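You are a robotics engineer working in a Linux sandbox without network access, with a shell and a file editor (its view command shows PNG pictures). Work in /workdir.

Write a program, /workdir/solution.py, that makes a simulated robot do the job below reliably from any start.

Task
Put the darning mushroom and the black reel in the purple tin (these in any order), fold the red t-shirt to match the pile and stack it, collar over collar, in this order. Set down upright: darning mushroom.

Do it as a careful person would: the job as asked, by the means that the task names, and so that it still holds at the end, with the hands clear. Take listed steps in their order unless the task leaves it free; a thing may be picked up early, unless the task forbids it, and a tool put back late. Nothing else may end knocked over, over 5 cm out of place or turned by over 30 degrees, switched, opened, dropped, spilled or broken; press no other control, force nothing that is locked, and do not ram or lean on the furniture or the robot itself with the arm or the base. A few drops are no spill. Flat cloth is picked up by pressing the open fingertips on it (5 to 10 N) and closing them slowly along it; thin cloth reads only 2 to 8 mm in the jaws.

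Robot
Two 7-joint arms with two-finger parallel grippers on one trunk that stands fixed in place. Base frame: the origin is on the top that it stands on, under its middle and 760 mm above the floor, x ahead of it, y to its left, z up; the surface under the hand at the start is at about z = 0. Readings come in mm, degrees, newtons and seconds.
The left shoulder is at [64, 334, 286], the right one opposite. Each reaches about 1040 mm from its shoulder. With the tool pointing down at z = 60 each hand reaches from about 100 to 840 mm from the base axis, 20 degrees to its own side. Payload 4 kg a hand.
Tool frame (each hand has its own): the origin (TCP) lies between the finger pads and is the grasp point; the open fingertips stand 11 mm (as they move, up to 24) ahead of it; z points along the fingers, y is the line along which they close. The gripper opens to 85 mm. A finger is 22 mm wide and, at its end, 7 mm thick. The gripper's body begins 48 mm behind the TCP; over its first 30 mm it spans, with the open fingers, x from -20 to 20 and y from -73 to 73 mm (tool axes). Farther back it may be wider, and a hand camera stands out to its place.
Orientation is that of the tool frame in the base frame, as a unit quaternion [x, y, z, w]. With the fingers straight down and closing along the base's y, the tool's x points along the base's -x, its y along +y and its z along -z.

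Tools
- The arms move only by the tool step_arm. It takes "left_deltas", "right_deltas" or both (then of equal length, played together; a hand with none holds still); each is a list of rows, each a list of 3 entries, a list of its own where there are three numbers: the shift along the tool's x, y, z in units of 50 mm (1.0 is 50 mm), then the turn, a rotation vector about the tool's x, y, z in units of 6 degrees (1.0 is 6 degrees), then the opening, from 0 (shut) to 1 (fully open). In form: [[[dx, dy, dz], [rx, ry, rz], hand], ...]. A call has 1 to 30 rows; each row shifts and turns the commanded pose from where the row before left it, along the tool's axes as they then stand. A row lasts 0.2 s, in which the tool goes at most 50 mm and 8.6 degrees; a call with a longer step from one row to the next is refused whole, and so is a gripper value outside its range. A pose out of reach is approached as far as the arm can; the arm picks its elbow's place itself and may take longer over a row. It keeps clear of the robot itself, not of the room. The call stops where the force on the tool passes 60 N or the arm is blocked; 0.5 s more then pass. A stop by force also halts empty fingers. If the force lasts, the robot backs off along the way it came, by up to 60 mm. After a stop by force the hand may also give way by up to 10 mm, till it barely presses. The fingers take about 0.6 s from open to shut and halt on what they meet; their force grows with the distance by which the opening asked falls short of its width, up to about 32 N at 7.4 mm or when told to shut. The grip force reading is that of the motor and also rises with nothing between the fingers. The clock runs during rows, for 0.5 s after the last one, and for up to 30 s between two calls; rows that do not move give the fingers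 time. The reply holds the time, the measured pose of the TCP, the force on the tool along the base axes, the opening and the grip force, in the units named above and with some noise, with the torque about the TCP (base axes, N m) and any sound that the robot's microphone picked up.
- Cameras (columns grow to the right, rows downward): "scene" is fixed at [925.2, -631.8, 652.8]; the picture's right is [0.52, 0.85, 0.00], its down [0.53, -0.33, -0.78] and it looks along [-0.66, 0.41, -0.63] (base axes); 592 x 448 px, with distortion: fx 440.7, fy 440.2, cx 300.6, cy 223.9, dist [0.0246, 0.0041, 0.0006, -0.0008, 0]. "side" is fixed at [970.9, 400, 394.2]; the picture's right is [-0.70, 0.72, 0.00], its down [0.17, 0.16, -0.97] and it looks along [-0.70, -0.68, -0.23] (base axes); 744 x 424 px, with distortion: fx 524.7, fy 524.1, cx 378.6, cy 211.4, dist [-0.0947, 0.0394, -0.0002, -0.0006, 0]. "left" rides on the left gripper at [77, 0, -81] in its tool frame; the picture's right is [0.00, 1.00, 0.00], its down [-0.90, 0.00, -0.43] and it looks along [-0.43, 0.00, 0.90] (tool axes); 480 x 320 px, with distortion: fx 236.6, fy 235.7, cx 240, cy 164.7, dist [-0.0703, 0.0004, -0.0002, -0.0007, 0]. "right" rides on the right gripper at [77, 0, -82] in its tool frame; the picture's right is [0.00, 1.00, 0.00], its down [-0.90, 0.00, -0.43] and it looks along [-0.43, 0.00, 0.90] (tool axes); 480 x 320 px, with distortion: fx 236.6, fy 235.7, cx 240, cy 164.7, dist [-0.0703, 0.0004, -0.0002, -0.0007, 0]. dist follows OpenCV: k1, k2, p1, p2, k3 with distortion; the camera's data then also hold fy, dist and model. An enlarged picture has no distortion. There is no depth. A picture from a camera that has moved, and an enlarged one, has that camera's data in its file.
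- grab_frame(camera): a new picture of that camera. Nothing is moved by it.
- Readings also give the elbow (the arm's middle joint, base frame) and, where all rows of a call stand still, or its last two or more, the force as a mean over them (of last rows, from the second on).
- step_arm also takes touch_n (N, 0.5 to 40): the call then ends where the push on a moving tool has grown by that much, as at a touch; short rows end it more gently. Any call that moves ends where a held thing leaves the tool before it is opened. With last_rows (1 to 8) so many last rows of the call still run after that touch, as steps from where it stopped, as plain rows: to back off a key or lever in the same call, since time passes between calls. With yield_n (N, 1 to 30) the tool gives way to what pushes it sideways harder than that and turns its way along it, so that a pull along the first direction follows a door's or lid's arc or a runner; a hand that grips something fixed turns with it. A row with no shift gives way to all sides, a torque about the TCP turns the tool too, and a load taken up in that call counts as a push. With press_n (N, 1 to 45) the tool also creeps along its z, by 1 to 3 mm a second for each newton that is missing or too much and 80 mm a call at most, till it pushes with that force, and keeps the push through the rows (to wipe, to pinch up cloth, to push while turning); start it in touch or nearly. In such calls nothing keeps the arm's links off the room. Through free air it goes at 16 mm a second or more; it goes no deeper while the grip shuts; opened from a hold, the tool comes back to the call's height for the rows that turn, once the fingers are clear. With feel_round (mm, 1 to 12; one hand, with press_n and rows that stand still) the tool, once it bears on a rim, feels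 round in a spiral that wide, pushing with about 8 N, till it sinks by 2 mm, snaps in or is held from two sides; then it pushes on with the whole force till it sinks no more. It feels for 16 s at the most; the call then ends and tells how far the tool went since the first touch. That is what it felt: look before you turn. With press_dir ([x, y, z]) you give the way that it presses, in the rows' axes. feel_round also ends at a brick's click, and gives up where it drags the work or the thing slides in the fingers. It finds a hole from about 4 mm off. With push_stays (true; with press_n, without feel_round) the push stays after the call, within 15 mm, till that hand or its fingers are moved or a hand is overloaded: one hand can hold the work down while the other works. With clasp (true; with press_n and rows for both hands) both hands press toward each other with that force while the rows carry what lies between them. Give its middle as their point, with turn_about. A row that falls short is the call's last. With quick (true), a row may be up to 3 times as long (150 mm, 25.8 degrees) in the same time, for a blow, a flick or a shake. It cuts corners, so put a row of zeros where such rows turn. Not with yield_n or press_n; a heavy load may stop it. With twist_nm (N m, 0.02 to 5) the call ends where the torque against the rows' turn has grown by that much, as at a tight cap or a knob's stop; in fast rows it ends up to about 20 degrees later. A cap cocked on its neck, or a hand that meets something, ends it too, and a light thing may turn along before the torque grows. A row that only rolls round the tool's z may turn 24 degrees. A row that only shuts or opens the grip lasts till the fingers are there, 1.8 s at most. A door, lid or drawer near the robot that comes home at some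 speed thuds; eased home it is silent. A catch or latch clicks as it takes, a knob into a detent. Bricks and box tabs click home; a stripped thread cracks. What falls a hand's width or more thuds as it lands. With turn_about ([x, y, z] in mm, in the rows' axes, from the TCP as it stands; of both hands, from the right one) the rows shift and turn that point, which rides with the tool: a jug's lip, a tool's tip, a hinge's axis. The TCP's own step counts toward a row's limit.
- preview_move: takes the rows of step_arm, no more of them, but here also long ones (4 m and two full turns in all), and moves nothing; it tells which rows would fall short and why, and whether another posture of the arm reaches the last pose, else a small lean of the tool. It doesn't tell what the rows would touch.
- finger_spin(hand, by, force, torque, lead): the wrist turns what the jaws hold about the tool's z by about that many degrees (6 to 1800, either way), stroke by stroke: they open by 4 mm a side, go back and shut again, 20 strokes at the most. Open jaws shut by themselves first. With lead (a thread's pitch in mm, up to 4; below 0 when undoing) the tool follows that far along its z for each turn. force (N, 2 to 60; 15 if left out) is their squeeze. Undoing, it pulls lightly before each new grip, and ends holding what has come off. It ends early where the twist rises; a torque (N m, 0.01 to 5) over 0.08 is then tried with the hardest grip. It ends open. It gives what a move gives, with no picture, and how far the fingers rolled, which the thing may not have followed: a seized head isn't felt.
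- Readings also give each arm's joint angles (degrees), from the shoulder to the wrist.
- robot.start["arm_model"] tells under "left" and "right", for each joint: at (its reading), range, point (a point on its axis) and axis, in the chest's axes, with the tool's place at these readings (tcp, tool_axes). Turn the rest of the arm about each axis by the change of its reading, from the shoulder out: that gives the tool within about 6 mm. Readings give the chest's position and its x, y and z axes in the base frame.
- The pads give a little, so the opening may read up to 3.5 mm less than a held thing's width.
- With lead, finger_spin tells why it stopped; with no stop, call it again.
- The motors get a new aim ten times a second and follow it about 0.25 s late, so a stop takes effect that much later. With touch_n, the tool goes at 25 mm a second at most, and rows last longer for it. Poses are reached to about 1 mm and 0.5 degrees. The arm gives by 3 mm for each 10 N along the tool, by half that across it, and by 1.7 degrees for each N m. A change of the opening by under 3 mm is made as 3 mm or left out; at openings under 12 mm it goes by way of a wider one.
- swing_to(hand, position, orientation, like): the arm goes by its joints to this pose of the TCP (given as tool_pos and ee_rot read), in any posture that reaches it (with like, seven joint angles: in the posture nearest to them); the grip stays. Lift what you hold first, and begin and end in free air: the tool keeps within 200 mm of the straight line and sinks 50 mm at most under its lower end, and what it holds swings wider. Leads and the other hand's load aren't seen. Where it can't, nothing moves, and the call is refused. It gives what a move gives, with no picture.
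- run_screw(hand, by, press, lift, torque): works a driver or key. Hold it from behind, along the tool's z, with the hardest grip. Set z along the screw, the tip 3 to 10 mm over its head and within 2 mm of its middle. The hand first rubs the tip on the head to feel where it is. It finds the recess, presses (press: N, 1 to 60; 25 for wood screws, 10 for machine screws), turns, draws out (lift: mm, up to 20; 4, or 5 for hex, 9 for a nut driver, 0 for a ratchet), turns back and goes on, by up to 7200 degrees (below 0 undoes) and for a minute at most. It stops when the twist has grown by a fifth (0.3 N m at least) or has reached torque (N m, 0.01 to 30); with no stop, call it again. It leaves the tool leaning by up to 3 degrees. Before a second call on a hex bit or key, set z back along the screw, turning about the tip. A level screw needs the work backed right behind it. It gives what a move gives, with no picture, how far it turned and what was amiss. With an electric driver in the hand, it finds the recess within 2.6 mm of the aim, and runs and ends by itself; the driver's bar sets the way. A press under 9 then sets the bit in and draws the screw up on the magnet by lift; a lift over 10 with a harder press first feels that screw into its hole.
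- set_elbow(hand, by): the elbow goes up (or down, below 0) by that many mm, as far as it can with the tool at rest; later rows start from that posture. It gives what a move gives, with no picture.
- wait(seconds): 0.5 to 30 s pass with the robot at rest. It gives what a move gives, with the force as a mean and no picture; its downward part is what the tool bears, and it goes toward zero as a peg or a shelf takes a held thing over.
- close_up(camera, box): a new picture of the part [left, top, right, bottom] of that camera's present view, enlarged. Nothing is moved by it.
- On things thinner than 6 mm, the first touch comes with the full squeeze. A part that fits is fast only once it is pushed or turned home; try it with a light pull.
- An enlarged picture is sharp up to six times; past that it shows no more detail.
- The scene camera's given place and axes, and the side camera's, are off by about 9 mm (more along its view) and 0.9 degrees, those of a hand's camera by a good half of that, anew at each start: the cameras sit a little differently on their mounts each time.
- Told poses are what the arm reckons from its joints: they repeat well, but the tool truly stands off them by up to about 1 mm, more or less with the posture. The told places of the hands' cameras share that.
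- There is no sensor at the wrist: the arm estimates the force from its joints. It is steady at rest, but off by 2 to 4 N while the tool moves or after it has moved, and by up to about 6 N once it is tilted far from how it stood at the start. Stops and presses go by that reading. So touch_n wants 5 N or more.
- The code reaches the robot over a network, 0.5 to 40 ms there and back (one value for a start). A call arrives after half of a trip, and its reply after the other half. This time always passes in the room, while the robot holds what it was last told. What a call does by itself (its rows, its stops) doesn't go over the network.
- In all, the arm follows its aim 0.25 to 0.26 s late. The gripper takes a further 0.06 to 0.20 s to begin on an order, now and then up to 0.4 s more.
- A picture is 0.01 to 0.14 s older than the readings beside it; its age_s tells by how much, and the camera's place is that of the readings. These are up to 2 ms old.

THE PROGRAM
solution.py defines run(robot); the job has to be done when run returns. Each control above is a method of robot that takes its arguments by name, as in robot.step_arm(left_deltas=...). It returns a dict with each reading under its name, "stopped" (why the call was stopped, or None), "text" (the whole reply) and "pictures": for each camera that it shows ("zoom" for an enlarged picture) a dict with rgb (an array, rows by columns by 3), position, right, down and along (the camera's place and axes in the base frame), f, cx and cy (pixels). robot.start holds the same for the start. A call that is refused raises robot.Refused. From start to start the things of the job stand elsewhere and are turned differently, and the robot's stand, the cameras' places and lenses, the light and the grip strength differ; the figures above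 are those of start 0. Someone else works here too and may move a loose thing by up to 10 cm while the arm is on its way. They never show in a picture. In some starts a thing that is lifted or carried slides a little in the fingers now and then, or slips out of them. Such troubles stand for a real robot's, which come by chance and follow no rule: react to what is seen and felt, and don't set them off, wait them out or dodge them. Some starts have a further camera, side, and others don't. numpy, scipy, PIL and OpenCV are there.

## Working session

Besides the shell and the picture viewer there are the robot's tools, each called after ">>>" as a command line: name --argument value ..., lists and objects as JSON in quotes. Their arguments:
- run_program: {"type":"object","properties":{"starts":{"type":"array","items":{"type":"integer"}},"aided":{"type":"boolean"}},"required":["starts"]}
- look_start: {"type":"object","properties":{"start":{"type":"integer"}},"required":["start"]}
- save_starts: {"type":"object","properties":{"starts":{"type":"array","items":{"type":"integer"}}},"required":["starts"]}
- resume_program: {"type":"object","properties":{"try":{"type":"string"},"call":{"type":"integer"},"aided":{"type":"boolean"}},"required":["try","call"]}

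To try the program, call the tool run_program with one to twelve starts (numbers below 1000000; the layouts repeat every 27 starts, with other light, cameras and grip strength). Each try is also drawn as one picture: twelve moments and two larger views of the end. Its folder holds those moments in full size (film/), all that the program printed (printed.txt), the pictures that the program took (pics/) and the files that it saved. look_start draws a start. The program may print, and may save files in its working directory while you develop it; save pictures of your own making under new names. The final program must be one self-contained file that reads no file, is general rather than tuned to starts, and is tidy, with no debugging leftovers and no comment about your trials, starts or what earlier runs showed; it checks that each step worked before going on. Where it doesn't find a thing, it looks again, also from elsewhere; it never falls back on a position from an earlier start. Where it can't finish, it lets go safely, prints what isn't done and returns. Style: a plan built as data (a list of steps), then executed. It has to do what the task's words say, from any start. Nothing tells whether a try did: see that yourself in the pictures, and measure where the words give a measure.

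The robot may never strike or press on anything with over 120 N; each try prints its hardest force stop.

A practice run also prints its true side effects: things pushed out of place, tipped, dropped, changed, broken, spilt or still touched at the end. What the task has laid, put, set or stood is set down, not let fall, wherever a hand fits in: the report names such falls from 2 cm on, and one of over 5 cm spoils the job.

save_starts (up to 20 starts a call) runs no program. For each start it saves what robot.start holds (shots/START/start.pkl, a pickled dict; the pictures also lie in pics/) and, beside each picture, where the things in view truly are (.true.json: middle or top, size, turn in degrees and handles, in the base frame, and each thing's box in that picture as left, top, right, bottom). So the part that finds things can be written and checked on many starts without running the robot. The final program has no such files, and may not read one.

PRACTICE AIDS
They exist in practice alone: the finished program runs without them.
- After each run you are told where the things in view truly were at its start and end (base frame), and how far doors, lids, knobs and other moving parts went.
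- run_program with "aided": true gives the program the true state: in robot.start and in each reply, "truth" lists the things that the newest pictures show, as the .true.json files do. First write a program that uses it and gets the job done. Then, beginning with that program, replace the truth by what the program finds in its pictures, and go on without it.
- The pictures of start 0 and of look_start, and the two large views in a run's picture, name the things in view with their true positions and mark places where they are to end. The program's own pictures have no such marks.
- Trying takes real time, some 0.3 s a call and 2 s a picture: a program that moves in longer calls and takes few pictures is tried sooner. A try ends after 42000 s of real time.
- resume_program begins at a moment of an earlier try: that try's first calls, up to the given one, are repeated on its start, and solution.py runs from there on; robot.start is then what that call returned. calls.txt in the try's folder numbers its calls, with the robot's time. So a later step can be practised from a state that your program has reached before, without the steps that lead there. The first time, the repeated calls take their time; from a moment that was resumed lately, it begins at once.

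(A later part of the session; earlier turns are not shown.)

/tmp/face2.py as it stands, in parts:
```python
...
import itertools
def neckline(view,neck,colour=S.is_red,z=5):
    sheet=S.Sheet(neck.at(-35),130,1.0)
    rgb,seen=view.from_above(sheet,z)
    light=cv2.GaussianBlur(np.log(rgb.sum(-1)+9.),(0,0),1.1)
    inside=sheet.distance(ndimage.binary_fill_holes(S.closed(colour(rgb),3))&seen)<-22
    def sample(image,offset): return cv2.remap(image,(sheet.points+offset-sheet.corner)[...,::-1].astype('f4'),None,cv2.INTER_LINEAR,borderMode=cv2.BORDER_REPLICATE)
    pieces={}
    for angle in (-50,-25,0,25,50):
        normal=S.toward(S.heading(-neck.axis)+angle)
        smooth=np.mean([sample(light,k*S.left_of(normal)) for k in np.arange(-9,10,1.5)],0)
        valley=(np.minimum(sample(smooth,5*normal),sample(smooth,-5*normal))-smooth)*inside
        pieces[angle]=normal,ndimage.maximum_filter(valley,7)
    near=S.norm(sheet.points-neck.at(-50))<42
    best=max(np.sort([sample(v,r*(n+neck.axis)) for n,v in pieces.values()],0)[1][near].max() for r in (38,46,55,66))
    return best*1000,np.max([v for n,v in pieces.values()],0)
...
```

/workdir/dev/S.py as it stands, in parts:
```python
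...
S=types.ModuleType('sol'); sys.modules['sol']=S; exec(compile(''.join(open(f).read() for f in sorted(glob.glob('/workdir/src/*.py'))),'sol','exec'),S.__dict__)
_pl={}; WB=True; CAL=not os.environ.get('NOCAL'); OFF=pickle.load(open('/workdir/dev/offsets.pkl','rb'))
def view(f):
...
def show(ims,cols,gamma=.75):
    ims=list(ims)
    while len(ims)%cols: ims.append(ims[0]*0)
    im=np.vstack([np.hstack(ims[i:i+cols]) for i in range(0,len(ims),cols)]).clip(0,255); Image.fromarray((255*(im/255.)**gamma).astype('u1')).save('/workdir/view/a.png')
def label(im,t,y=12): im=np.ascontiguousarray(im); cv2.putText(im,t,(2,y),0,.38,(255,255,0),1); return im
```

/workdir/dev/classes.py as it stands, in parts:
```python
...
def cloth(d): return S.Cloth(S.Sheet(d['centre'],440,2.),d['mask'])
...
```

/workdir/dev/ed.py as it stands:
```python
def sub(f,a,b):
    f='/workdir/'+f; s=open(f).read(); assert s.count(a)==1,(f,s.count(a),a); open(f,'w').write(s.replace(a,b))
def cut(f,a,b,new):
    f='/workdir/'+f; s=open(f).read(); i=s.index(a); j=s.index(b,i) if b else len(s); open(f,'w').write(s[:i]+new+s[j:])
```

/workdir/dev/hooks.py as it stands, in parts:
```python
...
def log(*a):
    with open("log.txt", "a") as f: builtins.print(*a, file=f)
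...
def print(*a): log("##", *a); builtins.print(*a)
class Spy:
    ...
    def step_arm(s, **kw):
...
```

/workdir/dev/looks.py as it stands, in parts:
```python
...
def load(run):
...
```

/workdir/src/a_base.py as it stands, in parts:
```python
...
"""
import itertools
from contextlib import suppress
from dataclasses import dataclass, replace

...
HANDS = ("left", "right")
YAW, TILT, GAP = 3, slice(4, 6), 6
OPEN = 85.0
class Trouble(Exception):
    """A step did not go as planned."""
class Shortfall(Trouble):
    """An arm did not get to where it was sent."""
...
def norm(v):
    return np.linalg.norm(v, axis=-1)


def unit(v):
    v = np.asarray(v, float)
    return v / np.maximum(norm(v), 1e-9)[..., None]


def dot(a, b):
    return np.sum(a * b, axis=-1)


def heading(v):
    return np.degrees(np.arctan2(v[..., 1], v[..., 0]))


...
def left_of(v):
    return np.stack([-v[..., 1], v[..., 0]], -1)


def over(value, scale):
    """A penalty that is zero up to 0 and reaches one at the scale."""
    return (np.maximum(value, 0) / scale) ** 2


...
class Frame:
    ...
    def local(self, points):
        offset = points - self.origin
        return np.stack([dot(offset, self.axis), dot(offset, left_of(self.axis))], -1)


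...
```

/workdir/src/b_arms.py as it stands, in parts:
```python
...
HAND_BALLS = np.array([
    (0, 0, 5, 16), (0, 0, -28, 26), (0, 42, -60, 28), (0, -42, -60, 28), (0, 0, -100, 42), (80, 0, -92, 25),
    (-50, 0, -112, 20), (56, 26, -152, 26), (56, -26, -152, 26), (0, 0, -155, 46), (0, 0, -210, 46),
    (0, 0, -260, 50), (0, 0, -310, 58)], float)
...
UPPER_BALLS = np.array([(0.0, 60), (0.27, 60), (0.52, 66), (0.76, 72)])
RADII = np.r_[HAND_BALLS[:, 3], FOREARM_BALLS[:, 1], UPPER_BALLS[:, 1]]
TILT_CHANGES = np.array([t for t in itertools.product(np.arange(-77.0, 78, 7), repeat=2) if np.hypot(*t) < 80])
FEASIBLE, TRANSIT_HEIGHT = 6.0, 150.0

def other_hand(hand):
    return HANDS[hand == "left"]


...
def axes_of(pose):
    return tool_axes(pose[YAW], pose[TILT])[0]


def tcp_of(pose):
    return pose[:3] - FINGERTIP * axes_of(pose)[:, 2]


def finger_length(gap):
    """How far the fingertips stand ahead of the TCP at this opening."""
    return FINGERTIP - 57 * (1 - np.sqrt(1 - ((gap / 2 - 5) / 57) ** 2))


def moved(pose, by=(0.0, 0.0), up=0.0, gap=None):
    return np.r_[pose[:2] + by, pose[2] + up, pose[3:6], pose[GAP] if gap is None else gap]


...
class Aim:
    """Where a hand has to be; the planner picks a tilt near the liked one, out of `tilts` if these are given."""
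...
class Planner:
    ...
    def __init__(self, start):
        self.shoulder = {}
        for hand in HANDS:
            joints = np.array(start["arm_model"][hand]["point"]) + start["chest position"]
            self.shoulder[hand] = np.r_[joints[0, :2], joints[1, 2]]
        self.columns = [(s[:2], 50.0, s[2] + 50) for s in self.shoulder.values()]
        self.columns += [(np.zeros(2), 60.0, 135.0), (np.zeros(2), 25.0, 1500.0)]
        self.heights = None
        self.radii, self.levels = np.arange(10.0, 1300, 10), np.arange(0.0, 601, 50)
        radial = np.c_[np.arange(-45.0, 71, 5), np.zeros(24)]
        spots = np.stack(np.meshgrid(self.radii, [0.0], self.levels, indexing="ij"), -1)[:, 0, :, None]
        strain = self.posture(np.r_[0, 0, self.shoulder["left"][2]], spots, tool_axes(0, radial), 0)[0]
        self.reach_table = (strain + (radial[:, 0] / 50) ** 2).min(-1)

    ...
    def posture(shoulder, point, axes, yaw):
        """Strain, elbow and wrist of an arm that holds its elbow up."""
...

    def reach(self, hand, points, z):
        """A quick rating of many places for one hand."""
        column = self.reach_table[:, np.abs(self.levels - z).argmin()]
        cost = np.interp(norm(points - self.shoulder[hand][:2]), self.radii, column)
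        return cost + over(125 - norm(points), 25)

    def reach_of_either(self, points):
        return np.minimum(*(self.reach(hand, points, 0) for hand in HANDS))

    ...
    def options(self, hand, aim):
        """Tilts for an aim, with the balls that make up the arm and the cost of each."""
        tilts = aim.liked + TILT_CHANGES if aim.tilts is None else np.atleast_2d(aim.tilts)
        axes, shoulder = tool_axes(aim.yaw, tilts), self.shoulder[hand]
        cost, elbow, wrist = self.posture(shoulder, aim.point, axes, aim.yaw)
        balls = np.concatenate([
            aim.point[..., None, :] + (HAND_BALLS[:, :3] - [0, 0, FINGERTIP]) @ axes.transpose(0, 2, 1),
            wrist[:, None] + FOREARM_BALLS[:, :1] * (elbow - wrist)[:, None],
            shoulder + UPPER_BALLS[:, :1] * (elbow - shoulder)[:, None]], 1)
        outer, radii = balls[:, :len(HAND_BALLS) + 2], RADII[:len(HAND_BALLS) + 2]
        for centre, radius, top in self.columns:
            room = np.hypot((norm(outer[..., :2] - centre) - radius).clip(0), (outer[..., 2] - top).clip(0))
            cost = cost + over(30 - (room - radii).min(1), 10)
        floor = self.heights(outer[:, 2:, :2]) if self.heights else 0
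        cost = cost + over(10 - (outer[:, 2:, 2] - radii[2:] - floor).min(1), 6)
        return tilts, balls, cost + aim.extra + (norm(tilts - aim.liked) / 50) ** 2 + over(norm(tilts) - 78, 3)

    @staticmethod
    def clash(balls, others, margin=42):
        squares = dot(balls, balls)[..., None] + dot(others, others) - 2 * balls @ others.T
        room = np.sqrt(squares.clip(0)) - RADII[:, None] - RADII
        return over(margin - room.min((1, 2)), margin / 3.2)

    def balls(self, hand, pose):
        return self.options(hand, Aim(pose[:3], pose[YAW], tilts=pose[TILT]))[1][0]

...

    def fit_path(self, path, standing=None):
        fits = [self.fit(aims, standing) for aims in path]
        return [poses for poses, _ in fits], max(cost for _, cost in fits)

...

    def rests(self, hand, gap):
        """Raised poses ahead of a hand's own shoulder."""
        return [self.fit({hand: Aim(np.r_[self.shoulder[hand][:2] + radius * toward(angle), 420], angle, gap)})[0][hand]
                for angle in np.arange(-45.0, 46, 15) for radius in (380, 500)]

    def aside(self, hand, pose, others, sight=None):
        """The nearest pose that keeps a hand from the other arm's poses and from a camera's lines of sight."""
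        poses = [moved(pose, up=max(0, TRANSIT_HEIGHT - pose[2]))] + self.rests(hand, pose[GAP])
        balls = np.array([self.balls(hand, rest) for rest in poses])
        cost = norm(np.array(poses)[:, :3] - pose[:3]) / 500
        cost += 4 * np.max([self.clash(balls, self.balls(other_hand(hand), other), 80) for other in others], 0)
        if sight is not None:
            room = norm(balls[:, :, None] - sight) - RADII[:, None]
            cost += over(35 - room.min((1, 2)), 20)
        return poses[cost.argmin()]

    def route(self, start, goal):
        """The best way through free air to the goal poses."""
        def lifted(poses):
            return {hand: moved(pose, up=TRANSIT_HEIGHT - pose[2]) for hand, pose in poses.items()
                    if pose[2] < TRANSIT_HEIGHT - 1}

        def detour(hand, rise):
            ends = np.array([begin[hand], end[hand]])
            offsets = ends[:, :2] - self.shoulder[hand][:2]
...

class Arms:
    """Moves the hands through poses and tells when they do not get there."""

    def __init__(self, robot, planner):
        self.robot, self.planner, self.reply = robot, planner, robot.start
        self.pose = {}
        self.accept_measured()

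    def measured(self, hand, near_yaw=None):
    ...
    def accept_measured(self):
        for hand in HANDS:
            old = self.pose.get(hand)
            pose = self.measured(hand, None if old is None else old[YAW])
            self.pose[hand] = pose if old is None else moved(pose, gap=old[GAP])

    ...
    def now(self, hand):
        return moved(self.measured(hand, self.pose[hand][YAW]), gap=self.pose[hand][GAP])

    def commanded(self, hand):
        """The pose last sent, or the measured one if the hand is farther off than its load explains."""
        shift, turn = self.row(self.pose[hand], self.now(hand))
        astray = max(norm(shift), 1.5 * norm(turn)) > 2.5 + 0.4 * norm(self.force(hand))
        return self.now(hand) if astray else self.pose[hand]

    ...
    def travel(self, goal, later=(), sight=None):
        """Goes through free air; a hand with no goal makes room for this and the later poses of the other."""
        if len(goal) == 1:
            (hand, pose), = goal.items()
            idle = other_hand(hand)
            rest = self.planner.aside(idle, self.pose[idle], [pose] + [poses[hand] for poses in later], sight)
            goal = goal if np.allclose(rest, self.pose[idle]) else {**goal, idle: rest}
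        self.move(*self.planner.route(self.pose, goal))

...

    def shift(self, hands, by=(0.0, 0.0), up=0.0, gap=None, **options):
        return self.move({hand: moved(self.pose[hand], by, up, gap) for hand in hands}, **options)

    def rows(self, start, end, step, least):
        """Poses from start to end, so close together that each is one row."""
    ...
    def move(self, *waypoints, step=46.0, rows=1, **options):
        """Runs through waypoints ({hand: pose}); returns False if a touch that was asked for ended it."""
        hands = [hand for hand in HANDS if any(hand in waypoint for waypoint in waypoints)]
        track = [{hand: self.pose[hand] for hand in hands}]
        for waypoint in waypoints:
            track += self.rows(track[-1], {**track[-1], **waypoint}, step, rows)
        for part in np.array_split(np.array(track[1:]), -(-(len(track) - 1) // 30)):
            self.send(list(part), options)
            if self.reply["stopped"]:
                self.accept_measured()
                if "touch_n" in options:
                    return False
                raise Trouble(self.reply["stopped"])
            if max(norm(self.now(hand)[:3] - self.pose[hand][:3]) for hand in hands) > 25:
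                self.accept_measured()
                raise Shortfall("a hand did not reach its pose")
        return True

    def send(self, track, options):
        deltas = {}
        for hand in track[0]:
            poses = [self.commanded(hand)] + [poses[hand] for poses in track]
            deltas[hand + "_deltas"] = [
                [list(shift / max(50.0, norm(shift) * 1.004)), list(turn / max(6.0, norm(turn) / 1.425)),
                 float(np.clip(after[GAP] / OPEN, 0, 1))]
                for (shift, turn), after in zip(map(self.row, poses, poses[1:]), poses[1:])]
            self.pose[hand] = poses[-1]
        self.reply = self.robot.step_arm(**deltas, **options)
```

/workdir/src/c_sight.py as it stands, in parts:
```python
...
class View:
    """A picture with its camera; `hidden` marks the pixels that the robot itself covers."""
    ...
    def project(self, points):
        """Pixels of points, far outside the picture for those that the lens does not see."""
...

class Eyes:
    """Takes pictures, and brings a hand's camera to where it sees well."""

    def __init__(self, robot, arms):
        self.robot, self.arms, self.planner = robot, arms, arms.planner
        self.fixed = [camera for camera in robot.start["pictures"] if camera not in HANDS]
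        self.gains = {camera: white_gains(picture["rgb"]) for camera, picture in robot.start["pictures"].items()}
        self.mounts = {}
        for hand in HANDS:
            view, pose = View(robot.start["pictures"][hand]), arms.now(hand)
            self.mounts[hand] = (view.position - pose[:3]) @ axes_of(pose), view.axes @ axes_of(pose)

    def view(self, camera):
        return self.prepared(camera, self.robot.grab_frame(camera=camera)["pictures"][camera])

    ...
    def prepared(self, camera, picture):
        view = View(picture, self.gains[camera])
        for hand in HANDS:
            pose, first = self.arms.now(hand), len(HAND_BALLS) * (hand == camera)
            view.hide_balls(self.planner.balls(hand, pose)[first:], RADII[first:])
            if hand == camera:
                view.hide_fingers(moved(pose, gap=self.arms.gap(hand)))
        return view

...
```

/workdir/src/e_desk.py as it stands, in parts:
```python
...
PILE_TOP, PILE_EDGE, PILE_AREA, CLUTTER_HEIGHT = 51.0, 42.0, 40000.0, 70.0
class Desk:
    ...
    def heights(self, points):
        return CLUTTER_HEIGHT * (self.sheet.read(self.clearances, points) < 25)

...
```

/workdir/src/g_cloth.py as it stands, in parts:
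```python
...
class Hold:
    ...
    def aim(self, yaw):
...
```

View /workdir/view/a.png

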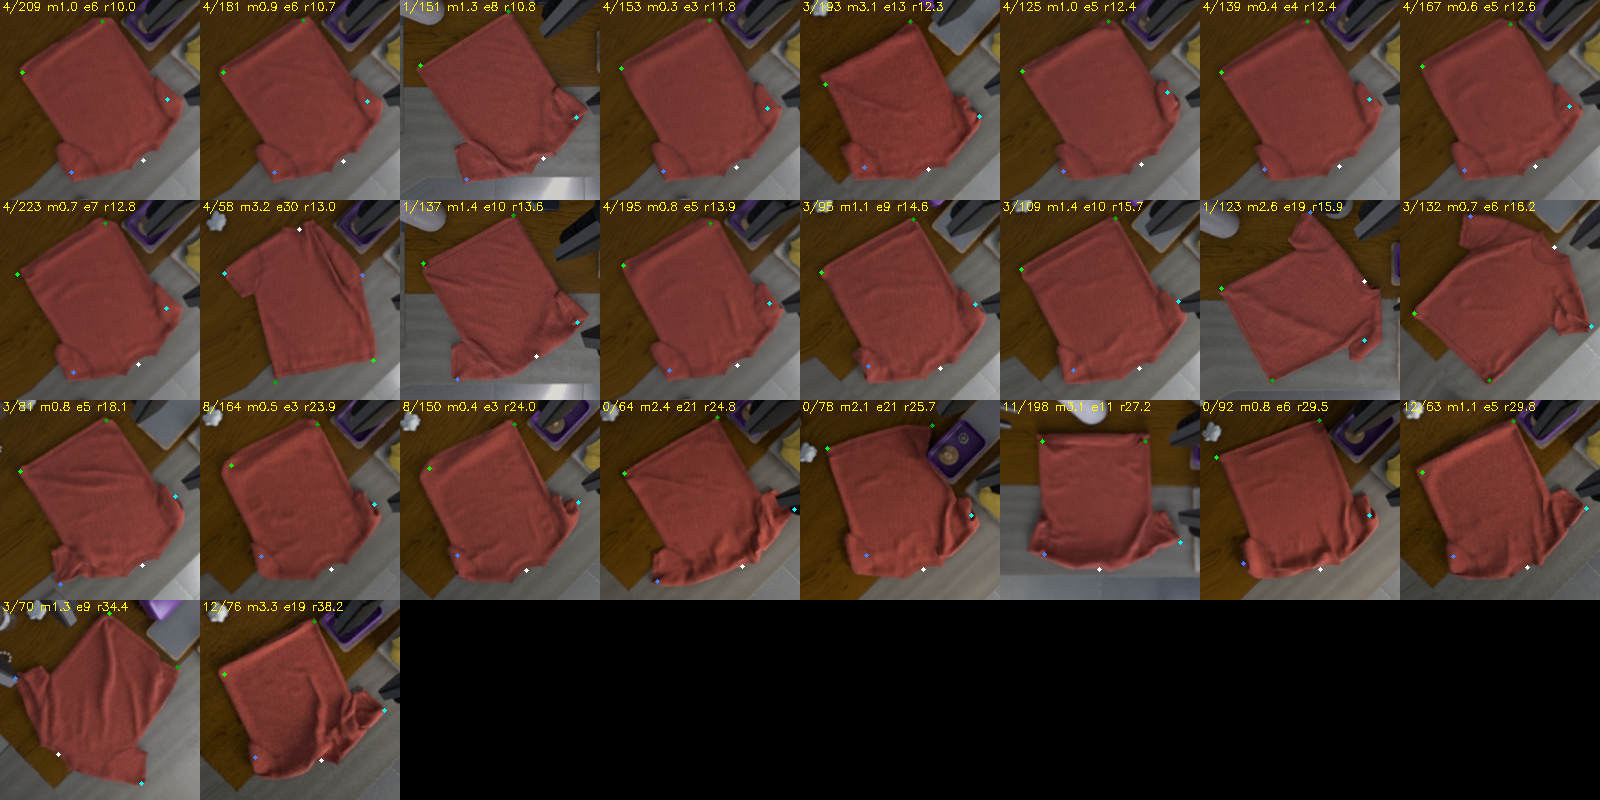

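```bash
cd /workdir; cp -r src /tmp/src_before_014; cat > /tmp/e1.py <<'E'
import sys; sys.path.insert(0,'/workdir/dev')
from ed import *
sub('src/a_base.py','import itertools\n','import itertools\nimport re\n')
f='src/b_arms.py'
sub(f,'FEASIBLE, TRANSIT_HEIGHT = 6.0, 150.0','FEASIBLE, TRANSIT_HEIGHT, CLUTTER_HEIGHT = 6.0, 180.0, 70.0')
sub(f,'''        self.heights = None
''','''        self.heights = lambda points: CLUTTER_HEIGHT
''')
cut(f,'''    def reach(self, hand, points, z):''','''    def reach_of_either''','''    def joints(self, hand, pose):
        """Rough joint angles of the posture in which the planner expects an arm to hold this pose."""
        shoulder, axes, sign = self.shoulder[hand], axes_of(pose), -1 if hand == "left" else 1
        _, elbow, wrist = self.posture(shoulder, pose[:3], axes, pose[YAW])
        links = unit([(0, 0, 1), elbow - shoulder, wrist - elbow, axes[:, 2]])
        lift, elbow_bend, wrist_bend = np.degrees(np.arccos(dot(links[1:], links[:-1])))
        plane, lift = heading(wrist - shoulder), lift * np.sign((elbow - shoulder)[:2] @ (wrist - shoulder)[:2])
        return [sign * plane, lift, 0, elbow_bend, 0, wrist_bend, sign * np.clip(pose[YAW] - plane, -170, 170)]

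    def reach(self, hand, points, z):
        """A quick rating of many places for one hand, whose arm has to pass the pole and the other arm's foot."""
        shoulder, column = self.shoulder[hand][:2], self.reach_table[:, np.abs(self.levels - z).argmin()]
        span = points - shoulder
        nearest = shoulder + span * (dot(-shoulder, span) / dot(span, span)).clip(0, 1)[..., None]
        return (np.interp(norm(span), self.radii, column) + over(125 - norm(nearest), 25)
                + over(260 - norm(points - self.shoulder[other_hand(hand)][:2]), 50))

''')
cut(f,'''        outer, radii = balls[:, :len(HAND_BALLS) + 2]''','''        return tilts, balls, cost + aim.extra''','''        for centre, radius, top in self.columns:
            part = slice(-len(UPPER_BALLS) if np.allclose(centre, shoulder[:2]) else None)
            room = np.hypot((norm(balls[:, part, :2] - centre) - radius).clip(0), (balls[:, part, 2] - top).clip(0))
            cost = cost + over(30 - (room - RADII[part]).min(1), 10)
        part = slice(2, len(HAND_BALLS) + 2)
        cost = cost + over(10 - (balls[:, part, 2] - RADII[part] - self.heights(balls[:, part, :2])).min(1), 6)
''')
cut(f,'''    def fit_path''','''    def rests''','''    def raised(self, hand, pose):
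        """The pose lifted into free air."""
        if pose[2] >= TRANSIT_HEIGHT:
            return pose
        return self.fit({hand: Aim(np.r_[pose[:2], TRANSIT_HEIGHT], pose[YAW], pose[GAP], pose[TILT])})[0][hand]

    def ease(self, start, waypoints):
        """The way with poses put in whose tilts keep the arms in reach and apart."""
        way = []
        for end in waypoints:
            change = {hand: pose - start[hand] for hand, pose in end.items()}
            count = 2 + int(max(max(norm(d[:3]) / 110, abs(d[YAW]) / 45) for d in change.values()))
            for share in np.arange(1, count) / count:
                midway = {hand: start[hand] + share * d for hand, d in change.items()}
                way.append(self.fit({h: Aim(p[:3], p[YAW], p[GAP], p[TILT]) for h, p in midway.items()}, start)[0])
            way.append(end)
            start = {**start, **end}
        return way

''')
sub(f,'''poses = [moved(pose, up=max(0, TRANSIT_HEIGHT - pose[2]))] + self.rests(hand, pose[GAP])''','''poses = [self.raised(hand, pose)] + self.rests(hand, pose[GAP])''')
cut(f,'''    def route(self, start, goal):''','''class Arms:''','''    def routes(self, start, goal):
        """Lists of (hand, pose) that take the hands to the goal one at a time, those with most room first."""
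        def crowding(legs):
            poses, worst = dict(start), 0.0
            for hand, pose in legs:
                other = self.balls(other_hand(hand), poses[other_hand(hand)])
                sweep = np.array([self.balls(hand, between) for between in np.linspace(poses[hand], pose, 6)[1:]])
                worst, poses[hand] = max(worst, self.clash(sweep, other).max()), pose
            return worst + 2 * len(legs)

        routes = [[(hand, goal[hand]) for hand in order] for order in itertools.permutations(goal)]
        for hand in goal:
            other = other_hand(hand)
            rests = self.rests(other, start[other][GAP])
            rest = self.aside(other, rests[len(rests) // 2], [start[hand], goal[hand]])
            routes.append([(other, rest), (hand, goal[hand]), (other, goal.get(other, start[other]))])
        return sorted(routes, key=crowding)


''')
cut(f,'''        self.move(*self.planner.route(self.pose, goal))''','''    def shift(self''','''        low = {hand: self.planner.raised(hand, self.pose[hand]) for hand in HANDS if self.pose[hand][2] < 140}
        if low:
            with suppress(Shortfall):
                self.move(low)
        for legs in self.planner.routes(self.pose, {hand: self.planner.raised(hand, goal[hand]) for hand in goal}):
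            if all(self.swing(hand, pose) for hand, pose in legs):
                break
        else:
            raise Shortfall("there is no free way for the arms")
        if not all(np.allclose(pose, self.pose[hand]) for hand, pose in goal.items()):
            self.move(goal)

    def swing(self, hand, pose):
        """Takes a hand to a pose by its joints; tells whether the arm found a way."""
        try:
            self.reply = self.robot.swing_to(
                hand=hand, position=tcp_of(pose).tolist(), like=list(map(float, self.planner.joints(hand, pose))),
                orientation=Rotation.from_matrix(axes_of(pose)).as_quat().tolist())
        except self.robot.Refused:
            return False
        self.pose[hand] = moved(pose, gap=self.pose[hand][GAP])
        if self.reply["stopped"]:
            self.accept_measured()
            raise Trouble(self.reply["stopped"])
        return True

    def can_follow(self, waypoints):
        """Whether the arms, as they now stand, would get through these waypoints with a slight shortfall at most."""
        track = [waypoints[k] for k in np.unique(np.linspace(0, len(waypoints) - 1, 30).round().astype(int))]
        try:
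            text = self.robot.preview_move(**self.deltas(track, limited=False))["text"]
        except self.robot.Refused:
            return True
        shortfalls = re.findall(r"row ([\\d, ]+)\\(.*?short by ([\\d.]+) mm and ([\\d.]+) degrees", text)
        return all(rows.count(",") < 3 and float(mm) < 12 and float(degrees) < 10 for rows, mm, degrees in shortfalls)

    def carry(self, waypoints, step=40.0):
        self.move(*self.planner.ease(self.pose, waypoints), step=step)

''')
sub(f,'''            self.send(list(part), options)
''','''            self.reply = self.robot.step_arm(**self.deltas(part), **options)
            self.pose.update(part[-1])
''')
cut(f,'''    def send(self''',None,'''    def deltas(self, track, limited=True):
        """The rows of a call that leads through these poses."""
        deltas = {}
        for hand in track[0]:
            poses = [self.commanded(hand)] + [poses[hand] for poses in track]
            deltas[hand + "_deltas"] = [
                [list(shift / max(50.0, limited * norm(shift) * 1.004)),
                 list(turn / max(6.0, limited * norm(turn) / 1.425)), float(np.clip(after[GAP] / OPEN, 0, 1))]
                for (shift, turn), after in zip(map(self.row, poses, poses[1:]), poses[1:])]
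        return deltas


''')
sub(f,'''np.array([self.balls(hand, between) for between in np.linspace''','''np.array([self.balls(hand, midway) for midway in np.linspace''')

f='src/c_sight.py'
sub(f,'''class Eyes:
''','''def camera_offset(views, gaps, pose):
    """How far a hand's camera sits from its told place, in tool axes, by two views of the fingers at these gaps."""
    probes = np.array([
        (11, side * (gap / 2 + across), finger_length(gap) - back, inside)
        for gap in gaps for side in (1, -1) for inside in (1, -1) for place in (1, 2.5, 4, 5.5)
        for depth in (0.6, 1.7, 3.2) for across, back in ((place, inside * depth), (7 - inside * depth, place))])
    change = np.log(views[0].rgb + 12) - np.log(views[1].rgb + 12)
    change = cv2.GaussianBlur(change - np.median(change[:150], (0, 1)), (0, 0), 0.6)
    fingers, axes = cv2.GaussianBlur((norm(change) / 0.42).clip(0, 1), (0, 0), 0.7), axes_of(pose)

    def misfit(offset):
        pixels = views[0].project(tcp_of(pose) + (probes[:, :3] - offset[..., None, :]) @ axes.T)
        return -ndimage.map_coordinates(fingers, np.moveaxis(pixels[..., ::-1], -1, 0), order=1) @ probes[:, 3]

    offsets = np.array(list(itertools.product(np.arange(-22.5, 23, 1.5), repeat=3)))
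    guess = offsets[np.concatenate([misfit(part) for part in np.array_split(offsets, 31)]).argmin()]
    fit = optimize.minimize(misfit, guess, method="Nelder-Mead",
                            options={"initial_simplex": guess + np.r_[np.zeros((1, 3)), np.eye(3)], "xatol": 0.05})
    return fit.x if -fit.fun > 0.1 * len(probes) else np.zeros(3)


class Eyes:
''')
cut(f,'''        self.mounts = {}
''','''    def view(self, camera):''','''        self.offsets, self.mounts = {hand: np.zeros(3) for hand in HANDS}, {}

    def calibrate(self):
        """Finds where each hand's camera sits by watching its own fingers close."""
        views, gaps = [], []
        for gap in (OPEN, 40):
            self.arms.shift(HANDS, gap=gap, rows=2)
            self.arms.shift(HANDS, gap=gap)
            views.append({hand: self.view(hand) for hand in HANDS})
            gaps.append({hand: self.arms.gap(hand) for hand in HANDS})
        for hand in HANDS:
            view, pose = views[1][hand], self.arms.now(hand)
            offset = camera_offset([both[hand] for both in views], [both[hand] for both in gaps], pose)
            self.offsets[hand] += offset
            self.mounts[hand] = (view.position - pose[:3]) @ axes_of(pose) + offset, view.axes @ axes_of(pose)

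''')
sub(f,'''        view = View(picture, self.gains[camera])
''','''        view = View(picture, self.gains[camera])
        if camera in HANDS:
            view.position += axes_of(self.arms.now(camera)) @ self.offsets[camera]
''')
E
python3 /tmp/e1.py; cat > /tmp/tc.py <<'E'
import os; os.environ['NOCAL']='1'
import sys,time; sys.path.insert(0,'/workdir/dev')
from S import *
np.set_printoptions(precision=1,suppress=True)
for r in sorted(glob.glob('/workdir/runs/01[23]_start*')):
    for h in S.HANDS:
        v=[view(glob.glob(f'{r}/p*gap{g}_{h}.pkl')[0]) for g in (85,40)]; t=time.time()
        d=S.camera_offset(v,[x.p['pose'][h][6] for x in v],v[1].p['pose'][h]); print(r[-7:],h,d,d-OFF[int(r.split('start')[1]),h],round(time.time()-t,1))
E
python3 /tmp/tc.py
```

```text
_start0 left [-4.8 -8.5  4. ] [-0.1 -0.   0.2] 0.7
_start0 right [3.1 3.7 1.7] [0.  0.  0.1] 0.7
_start1 left [-6.1  6.5 11. ] [-0.1 -0.   0.1] 0.6
_start1 right [-0.8  0.5  8.4] [ 0. -0. -0.] 0.6
_start2 left [ 1.2  4.4 -5.5] [ 0.8  0.4 -1.2] 0.6
_start2 right [-6.2  4.4  6.4] [-0.  0.  0.] 0.6
_start3 left [-2.3 -2.5  5.6] [-0.1  0.1  0. ] 0.7
_start3 right [-3.7 -1.5  4. ] [-0.1 -0.   0.1] 0.7
_start4 left [ 3.6 -1.5  3.7] [-0.1  0.   0.1] 0.6
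_start4 right [-2.   2.8  3.4] [ 0.1 -0.  -0. ] 0.6
_start5 left [-1.8  4.4  3.6] [-0.1 -0.  -0. ] 0.7
_start5 right [2.3 0.4 1.1] [ 0.  -0.1 -0. ] 0.7
start11 left [ 3.3 -3.5 -4.1] [-0.1 -0.   0.2] 0.7
start11 right [ 4.5  0.3 -6.7] [-0.2  0.  -0.2] 0.7
start12 left [-4.2  2.1 -6.8] [-0.  -0.  -0.1] 0.7
start12 right [ 0.3  5.5 -2. ] [-0.1 -0.   0.1] 0.7
_start6 left [ 0.6  4.8 -1.9] [-0.   0.   0.1] 0.7
_start6 right [13.4  7.6 -4.5] [-0. -0.  0.] 0.8
_start7 left [ 4.2  1.5 -7.9] [-0. -0.  0.] 0.8
_start7 right [-0.6  2.2  6.2] [-0.1 -0.  -0.2] 0.8
_start8 left [ 4.8 -0.8 -3.4] [ 0.1 -0.  -0.1] 0.7
_start8 right [-4.1  1.8  8. ] [-0.  -0.   0.2] 0.7
_start9 left [ -0.6   6.7 -14.6] [-0.1 -0.   0.1] 0.6
_start9 right [-5.4 -7.5 15.4] [ 0.1 -0.1 -0.2] 0.8
```

```bash
cd /workdir; sed -e 's/^def neckline(view,neck,colour=S.is_red,z=5):/def neckline(view,neck,colour=S.is_red,z=5):\n    return S.neckline(view,neck,z,colour)*1000,0/' /tmp/face2.py > /tmp/face3.py; time python3 /tmp/face3.py; grep -h "pinch t=" runs/011_start{0,3,4,12}/log.txt | grep -E " n[4-9] " | grep -oE "F\[[^]]*\] g[0-9.]+" | head -90 | tr '\n' ' '
```

```text
[(-1, 86, '1/p124_'), (-1, 139, '3/p133_'), (-1, 99, '4/p073_'), (1, 24, '0/p065_'), (1, 26, '0/p079_'), (1, 23, '0/p093_'), (1, 22, '1/p138_'), (1, 23, '11/p199'), (1, 30, '12/p064'), (1, 29, '3/p071_'), (1, 22, '3/p082_'), (1, 36, '3/p096_'), (1, 18, '3/p120_'), (1, 22, '3/p194_'), (1, 18, '4/p059_'), (1, 22, '4/p126_'), (1, 19, '4/p140_'), (1, 15, '4/p154_'), (1, 30, '4/p168_'), (1, 19, '4/p182_'), (1, 23, '4/p196_'), (1, 35, '4/p210_'), (1, 20, '4/p224_'), (1, 40, '8/p151_')]
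0/p003_pile_zleft [170, 17]; 1/p003_pile_zleft [106, 20]; 11/p004_pile_zleft [174, 18]; 12/p003_pile_zleft [223, 20]; 2/p003_pile_zright [207, 24]; 3/p003_pile_zleft [191, 20]; 4/p003_pile_zleft [105, 17]; 5/p003_pile_zright [106, 22]; 6/p003_pile_zright [229, 20]; 7/p003_pile_zright [343, 20]; 8/p003_pile_zleft [206, 19]; 9/p003_pile_zleft [176, 21]; F[-2 1 3] g40.0 F[-1 2 2] g2.0 F[-1 1 4] g39.3 F[-2 0 8] g39.3 F[0 2 3] g3.2 F[0 -2 4] g2.0 F[0 1 6] g39.3 F[-1 2 5] g40.0 F[-1 0 3] g3.2 F[-1 -2 3] g2.9 F[1 1 2] g39.6 F[0 0 1] g40.8 F[-1 -1 2] g2.3 F[-1 0 -1] g2.0 F[0 1 4] g38.7 F[-1 1 1] g40.0 F[0 0 2] g1.6 F[0 -2 0] g2.0 F[0 1 5] g39.6 F[1 1 1] g40.4 F[-1 1 4] g2.9 F[-2 0 -1] g2.9 F[1 0 6] g39.6 F[-2 1 4] g3.2 F[0 0 1] g39.6 F[0 2 6] g2.3 F[-1 2 16] g41.6 F[1 3 3] g1.6 F[-1 0 10] g39.3 F[1 -3 5] g2.9 F[-1 0 5] g40.8 F[0 -2 4] g2.3 F[-2 1 11] g40.8 F[1 -3 10] g6.4 F[0 1 1] g40.4 F[-1 1 7] g40.8 F[0 0 -1] g0.0 F[-2 -1 2] g3.2 F[-1 0 6] g39.9 F[-1 0 3] g1.9 F[1 -1 4] g39.1 F[-1 0 4] g39.1 F[1 0 2] g2.3 F[0 -1 1] g1.9 F[1 1 2] g39.5 F[1 1 5] g40.3 F[0 0 2] g2.3 F[0 -3 3] g1.9 F[2 1 4] g39.1 F[2 0 9] g39.1 F[0 0 4] g2.3 F[0 -1 7] g1.5 F[0 0 4] g38.8 F[1 0 5] g40.3 F[-1 0 3] g2.3 F[0 1 2] g2.3 F[1 0 4] g39.1 F[0 -1 5] g40.3 F[-1 0 3] g2.3 F[0 -1 3] g1.9 F[0 1 4] g39.5 F[0 0 4] g40.3 F[0 0 5] g2.3 F[1 -2 2] g2.3 F[0 1 5] g40.3 F[1 2 4] g40.3 F[3 -1 4] g1.5 F[0 1 3] g2.3 F[0 0 4] g39.1 F[0 1 4] g40.3 F[0 0 3] g1.9 F[-1 0 3] g2.3 F[0 0 4] g40.3 F[0 0 4] g39.5 F[1 1 3] g2.3 F[-1 -2 2] g1.9 F[0 1 6] g39.1 F[1 0 7] g40.7 F[2 1 3] g1.9 F[0 2 6] g0.0 F[1 -1 6] g39.5 F[2 1 5] g2.3 F[0 1 6] g42.2 F[0 -1 3] g40.3 F[1 0 5] g2.3 F[1 -1 1] g1.5 F[1 0 4] g39.1 F[1 0 3] g39.9 F[2 2 6] g2.3 F[0 -2 1] g1.9 
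real	0m5.095s
user	0m8.750s
sys	0m0.259s
```

```bash
cd /workdir; grep -E "stow|FIND|TIN|approach" runs/011_start1/log.txt | cut -c1-190 | head -50; grep -h "stow t=" runs/011_start*/log.txt -A1 | grep -B1 -i touch | grep stow | cut -c1-120 | head -40
```

```text
TIN p007_things_left.pkl [176, 253] -90 true [185.0, 245.0, 27.0] 90.0
FIND p008_things_zleft.pkl darning mushroom True [146, 388] 0.95 true [157.0, 375.0, 41.0] 0
FIND p009_things_zleft.pkl black reel True [216, 422] 0.7 true [223.0, 410.0, 29.0] 0
  . approach t=36.6 n13 [19s] l [139 373 88 64 -19 -38] e1 F[-1 1 0] g49.2 j[-35 34 26 134 -18 59 14]
FIND p010_approach_left.pkl darning mushroom True [153, 380] 0.76 true [157.0, 375.0, 41.0] 0
  . stow t=38.0 n4 [4s] l [146 366 41 64 -19 -38] e1 F[0 1 1] g49.2 j[-36 43 22 135 -24 51 17]
  . stow t=39.1 n1 [6s] l [146 366 41 64 -19 -38] e1 F[0 1 1] g27.1 j[-36 43 22 135 -24 50 17]
  . stow t=40.2 n1 [7s] l [146 366 41 64 -19 -38] e1 F[0 1 1] g20.8 j[-36 43 22 135 -24 50 17]
  . stow t=44.2 n17 [20s] l [164 232 91 -41 -32 28] e1 F[0 0 -1] g20.8 j[35 36 -9 121 3 65 -6]
TIN p011_stow_left.pkl [196, 247] -87 true [185.0, 245.0, 27.0] 90.0
  . stow t=46.0 n5 [9s] l [186 226 57 -41 -32 28] e1 F[0 0 -1] g20.8 j[35 42 -8 118 5 62 -6]
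  . stow t=47.8 n9 [10s] l [186 226 31 -41 -32 28] e14 F[1 -1 1] g20.8 j[35 44 -8 118 5 61 -6]
  . stow t=49.1 n3 [6s] l [186 225 45 -41 -32 28] e0 F[1 -1 1] g34.8 j[35 44 -8 118 5 61 -6]
  . stow t=50.4 n4 [4s] l [186 225 135 -41 -32 28] e1 F[1 0 -1] g34.8 j[34 32 -9 116 4 75 -4]
FIND p012_stow_left.pkl darning mushroom True [202, 214] 0.77 true [194.0, 213.0, 45.0] 0
TIN p013_things_left.pkl [195, 241] -90 true [185.0, 245.0, 27.0] 90.0
FIND p014_things_zleft.pkl black reel True [234, 409] 0.7 true [223.0, 410.0, 29.0] 0
FIND p015_things_zleft.pkl darning mushroom True [204, 205] 0.86 true [194.0, 213.0, 45.0] 0
  . approach t=58.9 n17 [15s] l [329 599 420 45 0 0] e2 F[1 1 -1] g40.8 j[-4 12 56 72 -10 101 12] | r [235 414 66 77 3 12] e1 F[0 0 1] g53.2 j[77 66 0 35 0 67 0]
FIND p016_approach_right.pkl black reel True [221, 407] 0.78 true [223.0, 410.0, 29.0] 0
  . stow t=60.2 n4 [4s] r [222 412 19 77 3 12] e1 F[-1 -1 1] g53.2 j[78 68 0 40 0 60 -1]
  . stow t=61.4 n1 [3s] r [222 412 19 77 3 12] e1 F[-1 -1 1] g31.2 j[78 68 0 40 0 60 -1]
  . stow t=62.3 n1 [5s] r [222 412 19 77 3 12] e1 F[0 -1 1] g24.8 j[78 68 0 40 0 60 -1]
  . stow t=64.8 n10 [13s] r [195 277 69 92 0 12] e1 F[1 -1 0] g24.8 j[72 46 -5 80 1 43 15]
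TIN p017_stow_right.pkl [185, 245] -87 true [185.0, 245.0, 27.0] 90.0
  . stow t=66.4 n4 [8s] r [184 281 35 92 0 12] e1 F[0 0 0] g24.8 j[74 49 -5 81 1 38 14]
  . stow t=68.3 n9 [10s] r [184 281 9 92 0 12] e15 F[-2 -1 1] g24.8 j[74 50 -5 82 1 37 14]
  . stow t=69.4 n3 [6s] r [183 281 23 92 0 12] e0 F[-1 0 1] g38.9 j[74 50 -5 82 1 37 14]
  . stow t=70.7 n4 [4s] r [183 281 113 92 0 12] e1 F[1 0 0] g38.9 j[73 43 -6 77 1 49 14]
FIND p018_stow_right.pkl black reel True [182, 276] 0.84 true [183.0, 279.0, 33.0] 0
  ! left hand out of reach, approached as far as the arm can: row 17 (row 17: the arm would meet the robot's body; short by 6.0 mm and 5.0 degrees)
  ! left hand out of reach, approached as far as the arm can: row 23 (row 23: the arm would meet the other arm; short by 8.0 mm and 1.0 degrees)
  ! left hand out of reach, approached as far as the arm can: row 1 (row 1: the arm would meet the other arm; short by 12.0 mm and 2.0 degrees)
  ! left hand out of reach, approached as far as the arm can: row 2 (row 2: the arm would meet the other arm; short by 4.0 mm and 0.0 degrees)
  ! left hand out of reach, approached as far as the arm can: row 9 (row 9: the arm would meet the other arm; short by 8.0 mm and 0.0 degrees)
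```

```bash
cd /workdir; cat > /tmp/sl3.py <<'E'
import sys; sys.path.insert(0,'/workdir/dev')
from classes import *
L=load('011'); want=[[(0,92),(0,108),(0,116),(0,129),(0,136),(0,142)],[(3,193),(3,210),(3,217),(3,229),(3,236),(3,249)],[(12,76),(12,90),(12,103),(12,109),(12,121),(4,238)],[(11,198),(11,214),(11,226),(11,239)]]
ims=[]
for row in want:
  fr=None
  for s,n in row:
    d=[d for d in L if (d['start'],d['n'])==(s,n)][0]; c=cloth(d); v=view(d['file'])
    if (s,n)==(4,238): fr=cloth([d for d in L if (d['start'],d['n'])==(4,223)][0]).fit(S.LIES[0])[1]
    if fr is None: fr=c.fit(S.LIES[0])[1]
    u,w=np.meshgrid(np.arange(470,-30,-1.8),np.arange(-250,250,1.8),indexing='ij')
    P=fr.origin+u[...,None]*fr.axis+w[...,None]*S.left_of(fr.axis)
    px=v.project(np.dstack([P,np.full(u.shape,5.)])).astype('f4'); im=cv2.remap(v.rgb,px,None,cv2.INTER_LINEAR); im=np.ascontiguousarray((im*130/np.median(im[40:120,120:160,0])).clip(0,255).astype('u1'))
    Q=lambda l:np.rint(np.c_[(l[:,1]+250)/1.8,(470-l[:,0])/1.8]).astype('i4')
    cv2.polylines(im,[Q(np.array([(0,94.5),(440,94.5),(440,-94.5),(0,-94.5)]))],True,(200,200,0),1)
    T=fr.local(d['truth'][:,:2])
    for p in Q(T): cv2.circle(im,tuple(p.tolist()),2,(0,255,255),-1)
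    ims.append(label(im,f"{s}/{n}"))
show(ims,6,.9)
E
python3 /tmp/sl3.py; grep -E "STEP|CHOSE|LOOK" runs/011_start0/log.txt | tail -22 | cut -c1-170
```

```text
CHOSE None cpu 0.0
CHOSE cost 2.1 span 0 left [303, -313] in -29 -> [335, -398, 21] stroke -69 cpu 0.0
CHOSE cost 0.0 span 0 right [564, -161] in -69 -> [631, -340, 14] stroke -69 cpu 0.0
LOOK p108_look_left.pkl t=284.0 wall=4035 spread 0.87 truth [[388, -613, 6], [326, -325, 2], [627, -348, 15], [697, -533, 9], [717, -306, 4]] 0.78 32.0
CHOSE None cpu 0.0
CHOSE cost 1.7 span 0 right [348, -326] in -109 -> [360, -359, 16] stroke -69 cpu 0.1
LOOK p116_look_right.pkl t=302.6 wall=4267 spread 0.79 truth [[387, -612, 6], [337, -395, 22], [624, -347, 15], [697, -533, 9], [717, -306, 4]] 0.72 44.0
STEP fold_side -1
LOOK p118_look_right.pkl t=305.1 wall=4276 spread 0.79 truth [[387, -612, 6], [337, -395, 22], [624, -347, 15], [697, -533, 9], [717, -306, 4]] 0.72 44.0
CHOSE None cpu 0.0
CHOSE cost 0.0 span 0 right [395, -576] in 111 -> [359, -481, 15] stroke 111 cpu 0.0
CHOSE cost 0.0 span 0 right [698, -510] in 111 -> [631, -332, 14] stroke 111 cpu 0.0
LOOK p129_look_left.pkl t=332.3 wall=4745 spread 0.58 truth [[359, -471, 17], [337, -395, 23], [619, -344, 11], [604, -310, 18], [719, -303, 2]] 0.52 43.0
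CHOSE None cpu 0.0
CHOSE cost 0.0 span 0 right [440, -507] in 111 -> [438, -503, 14] stroke 111 cpu 0.0
LOOK p136_look_right.pkl t=348.1 wall=5001 spread 0.56 truth [[358, -480, 13], [337, -398, 22], [618, -345, 11], [603, -313, 17], [719, -303, 2]] 0.52 43.0
STEP fold_hem
LOOK p137_look_right.pkl t=349.5 wall=5006 spread 0.55 truth [[358, -480, 13], [337, -398, 22], [618, -345, 11], [603, -313, 17], [719, -303, 2]] 0.52 43.0
CHOSE cost 1.1 span 0 left [336, -379] in 21 -> [655, -260, 32] right [377, -501] in 21 -> [703, -378, 26] stroke 21 cpu 0.1
STEP fold_hem
LOOK p142_look_right.pkl t=366.7 wall=5268 spread 0.55 truth [[361, -479, 17], [341, -401, 16], [618, -346, 11], [603, -313, 17], [719, -303, 2]] 0.52 42.0
CHOSE cost 1.1 span 0 left [341, -378] in 21 -> [649, -263, 32] right [383, -499] in 21 -> [696, -382, 27] stroke 21 cpu 0.1
```

View /workdir/view/a.png

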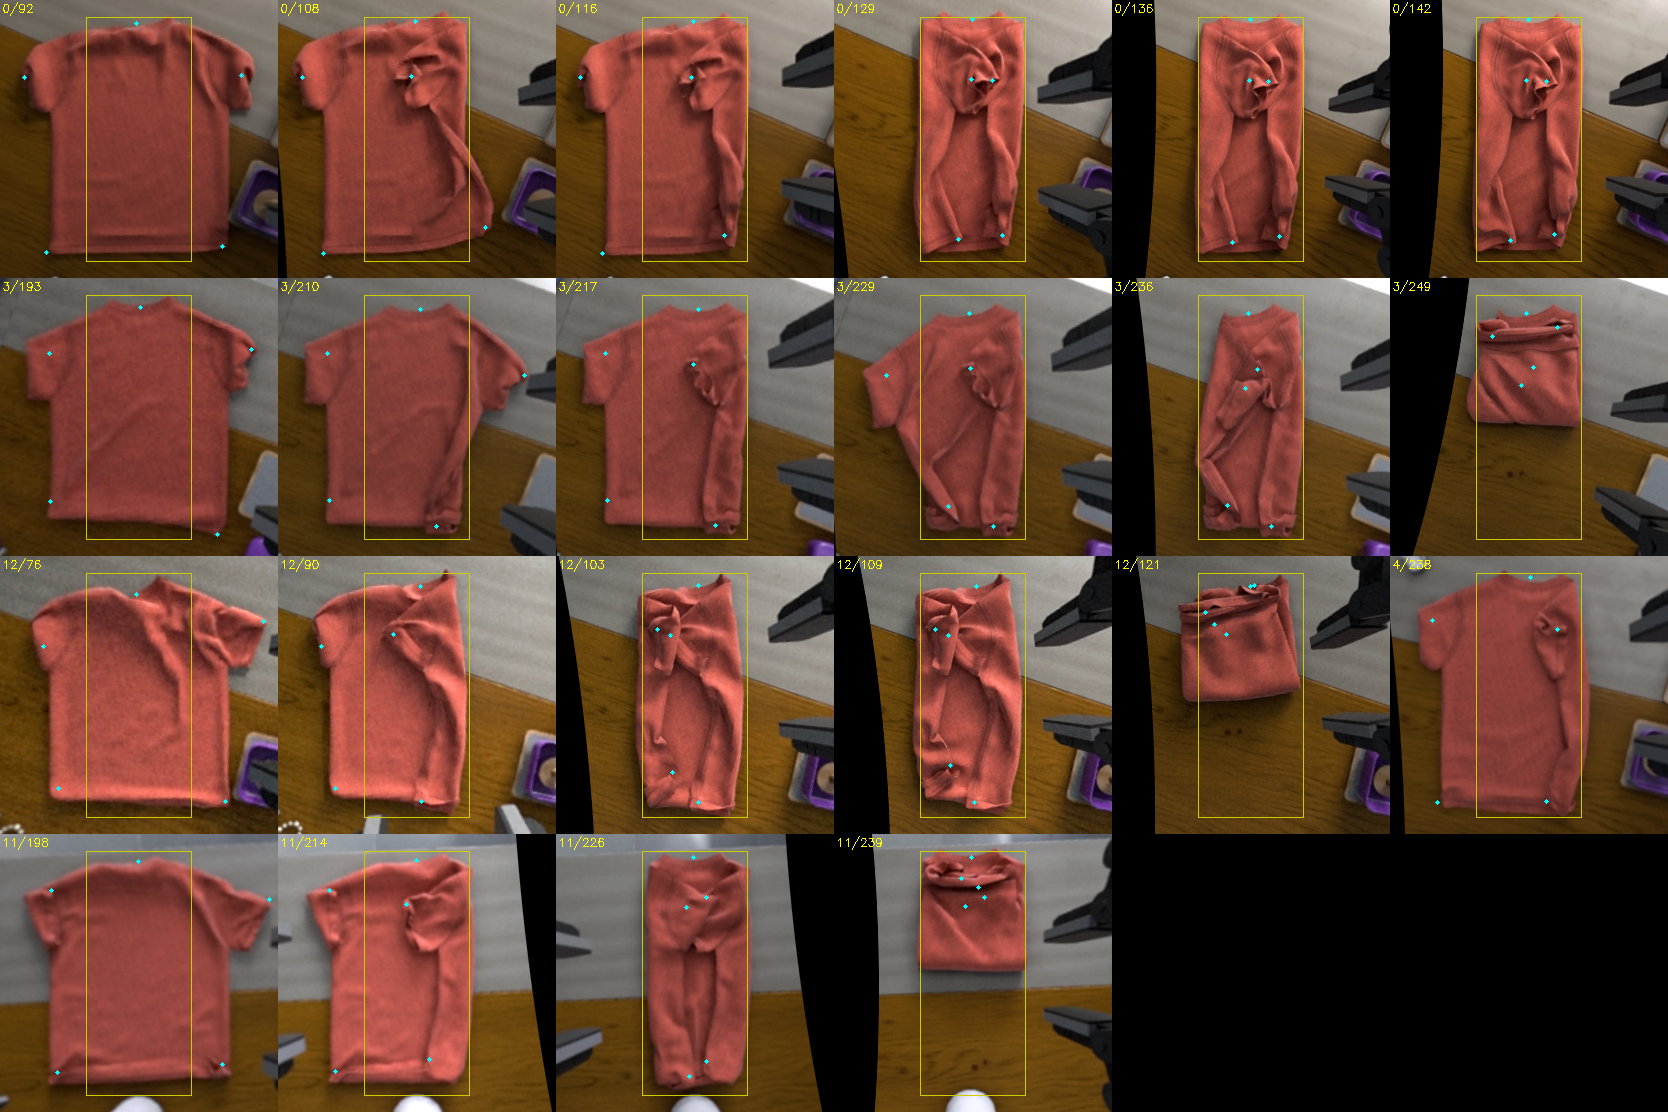

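```bash
cd /workdir; ls runs/011_start11/*.pkl | sed 's/.*\///' | sed -n '186,240p' | tr '\n' ' '; cat > /tmp/sl4.py <<'E'
import sys; sys.path.insert(0,'/workdir/dev')
from S import *
ims=[]
for spec in sys.argv[2:]:
    r,ns=spec.split(':')
    for n in ns.split(','):
        f=glob.glob(f'/workdir/runs/{sys.argv[1]}_start{r}/p{int(n):03d}_*.pkl')[0]; im=pickle.load(open(f,'rb'))['rgb']
        im=cv2.resize(im[90:270,120:360] if im.shape[1]==480 else im,(400,300),interpolation=cv2.INTER_CUBIC).astype('f4'); im=(im*200/np.percentile(im,98)).clip(0,255).astype('u1'); ims.append(label(im,f.split('start')[1]))
show(ims,4,.8)
E
python3 /tmp/sl4.py 011 11:189,193,195,196,205,209,211,212,229,233,235,236
```

```text
p185_face_zright.pkl p186_pinch_left.pkl p187_pinch_right.pkl p188_pinch_left.pkl p189_pinch_right.pkl p190_letgo_scene.pkl p191_letgo_left.pkl p192_letgo_right.pkl p193_letgo_left.pkl p194_letgo_right.pkl p195_look_left.pkl p196_look_left.pkl p197_look_left.pkl p198_look_left.pkl p199_face_zleft.pkl p200_look_left.pkl p201_look_left.pkl p202_look_left.pkl p203_look_left.pkl p204_pinch_left.pkl p205_pinch_right.pkl p206_pinch_left.pkl p207_pinch_right.pkl p208_letgo_scene.pkl p209_letgo_left.pkl p210_letgo_right.pkl p211_letgo_left.pkl p212_letgo_right.pkl p213_look_right.pkl p214_look_right.pkl p215_look_right.pkl p216_look_right.pkl p217_pinch_left.pkl p218_pinch_right.pkl p219_pinch_left.pkl p220_pinch_right.pkl p221_letgo_scene.pkl p222_letgo_left.pkl p223_letgo_right.pkl p224_letgo_left.pkl p225_letgo_right.pkl p226_look_right.pkl p227_look_right.pkl p228_pinch_left.pkl p229_pinch_right.pkl p230_pinch_left.pkl p231_pinch_right.pkl p232_letgo_scene.pkl p233_letgo_left.pkl p234_letgo_right.pkl p235_letgo_left.pkl p236_letgo_right.pkl p237_pile_left.pkl p238_pile_zleft.pkl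 p239_look_right.pkl 
```

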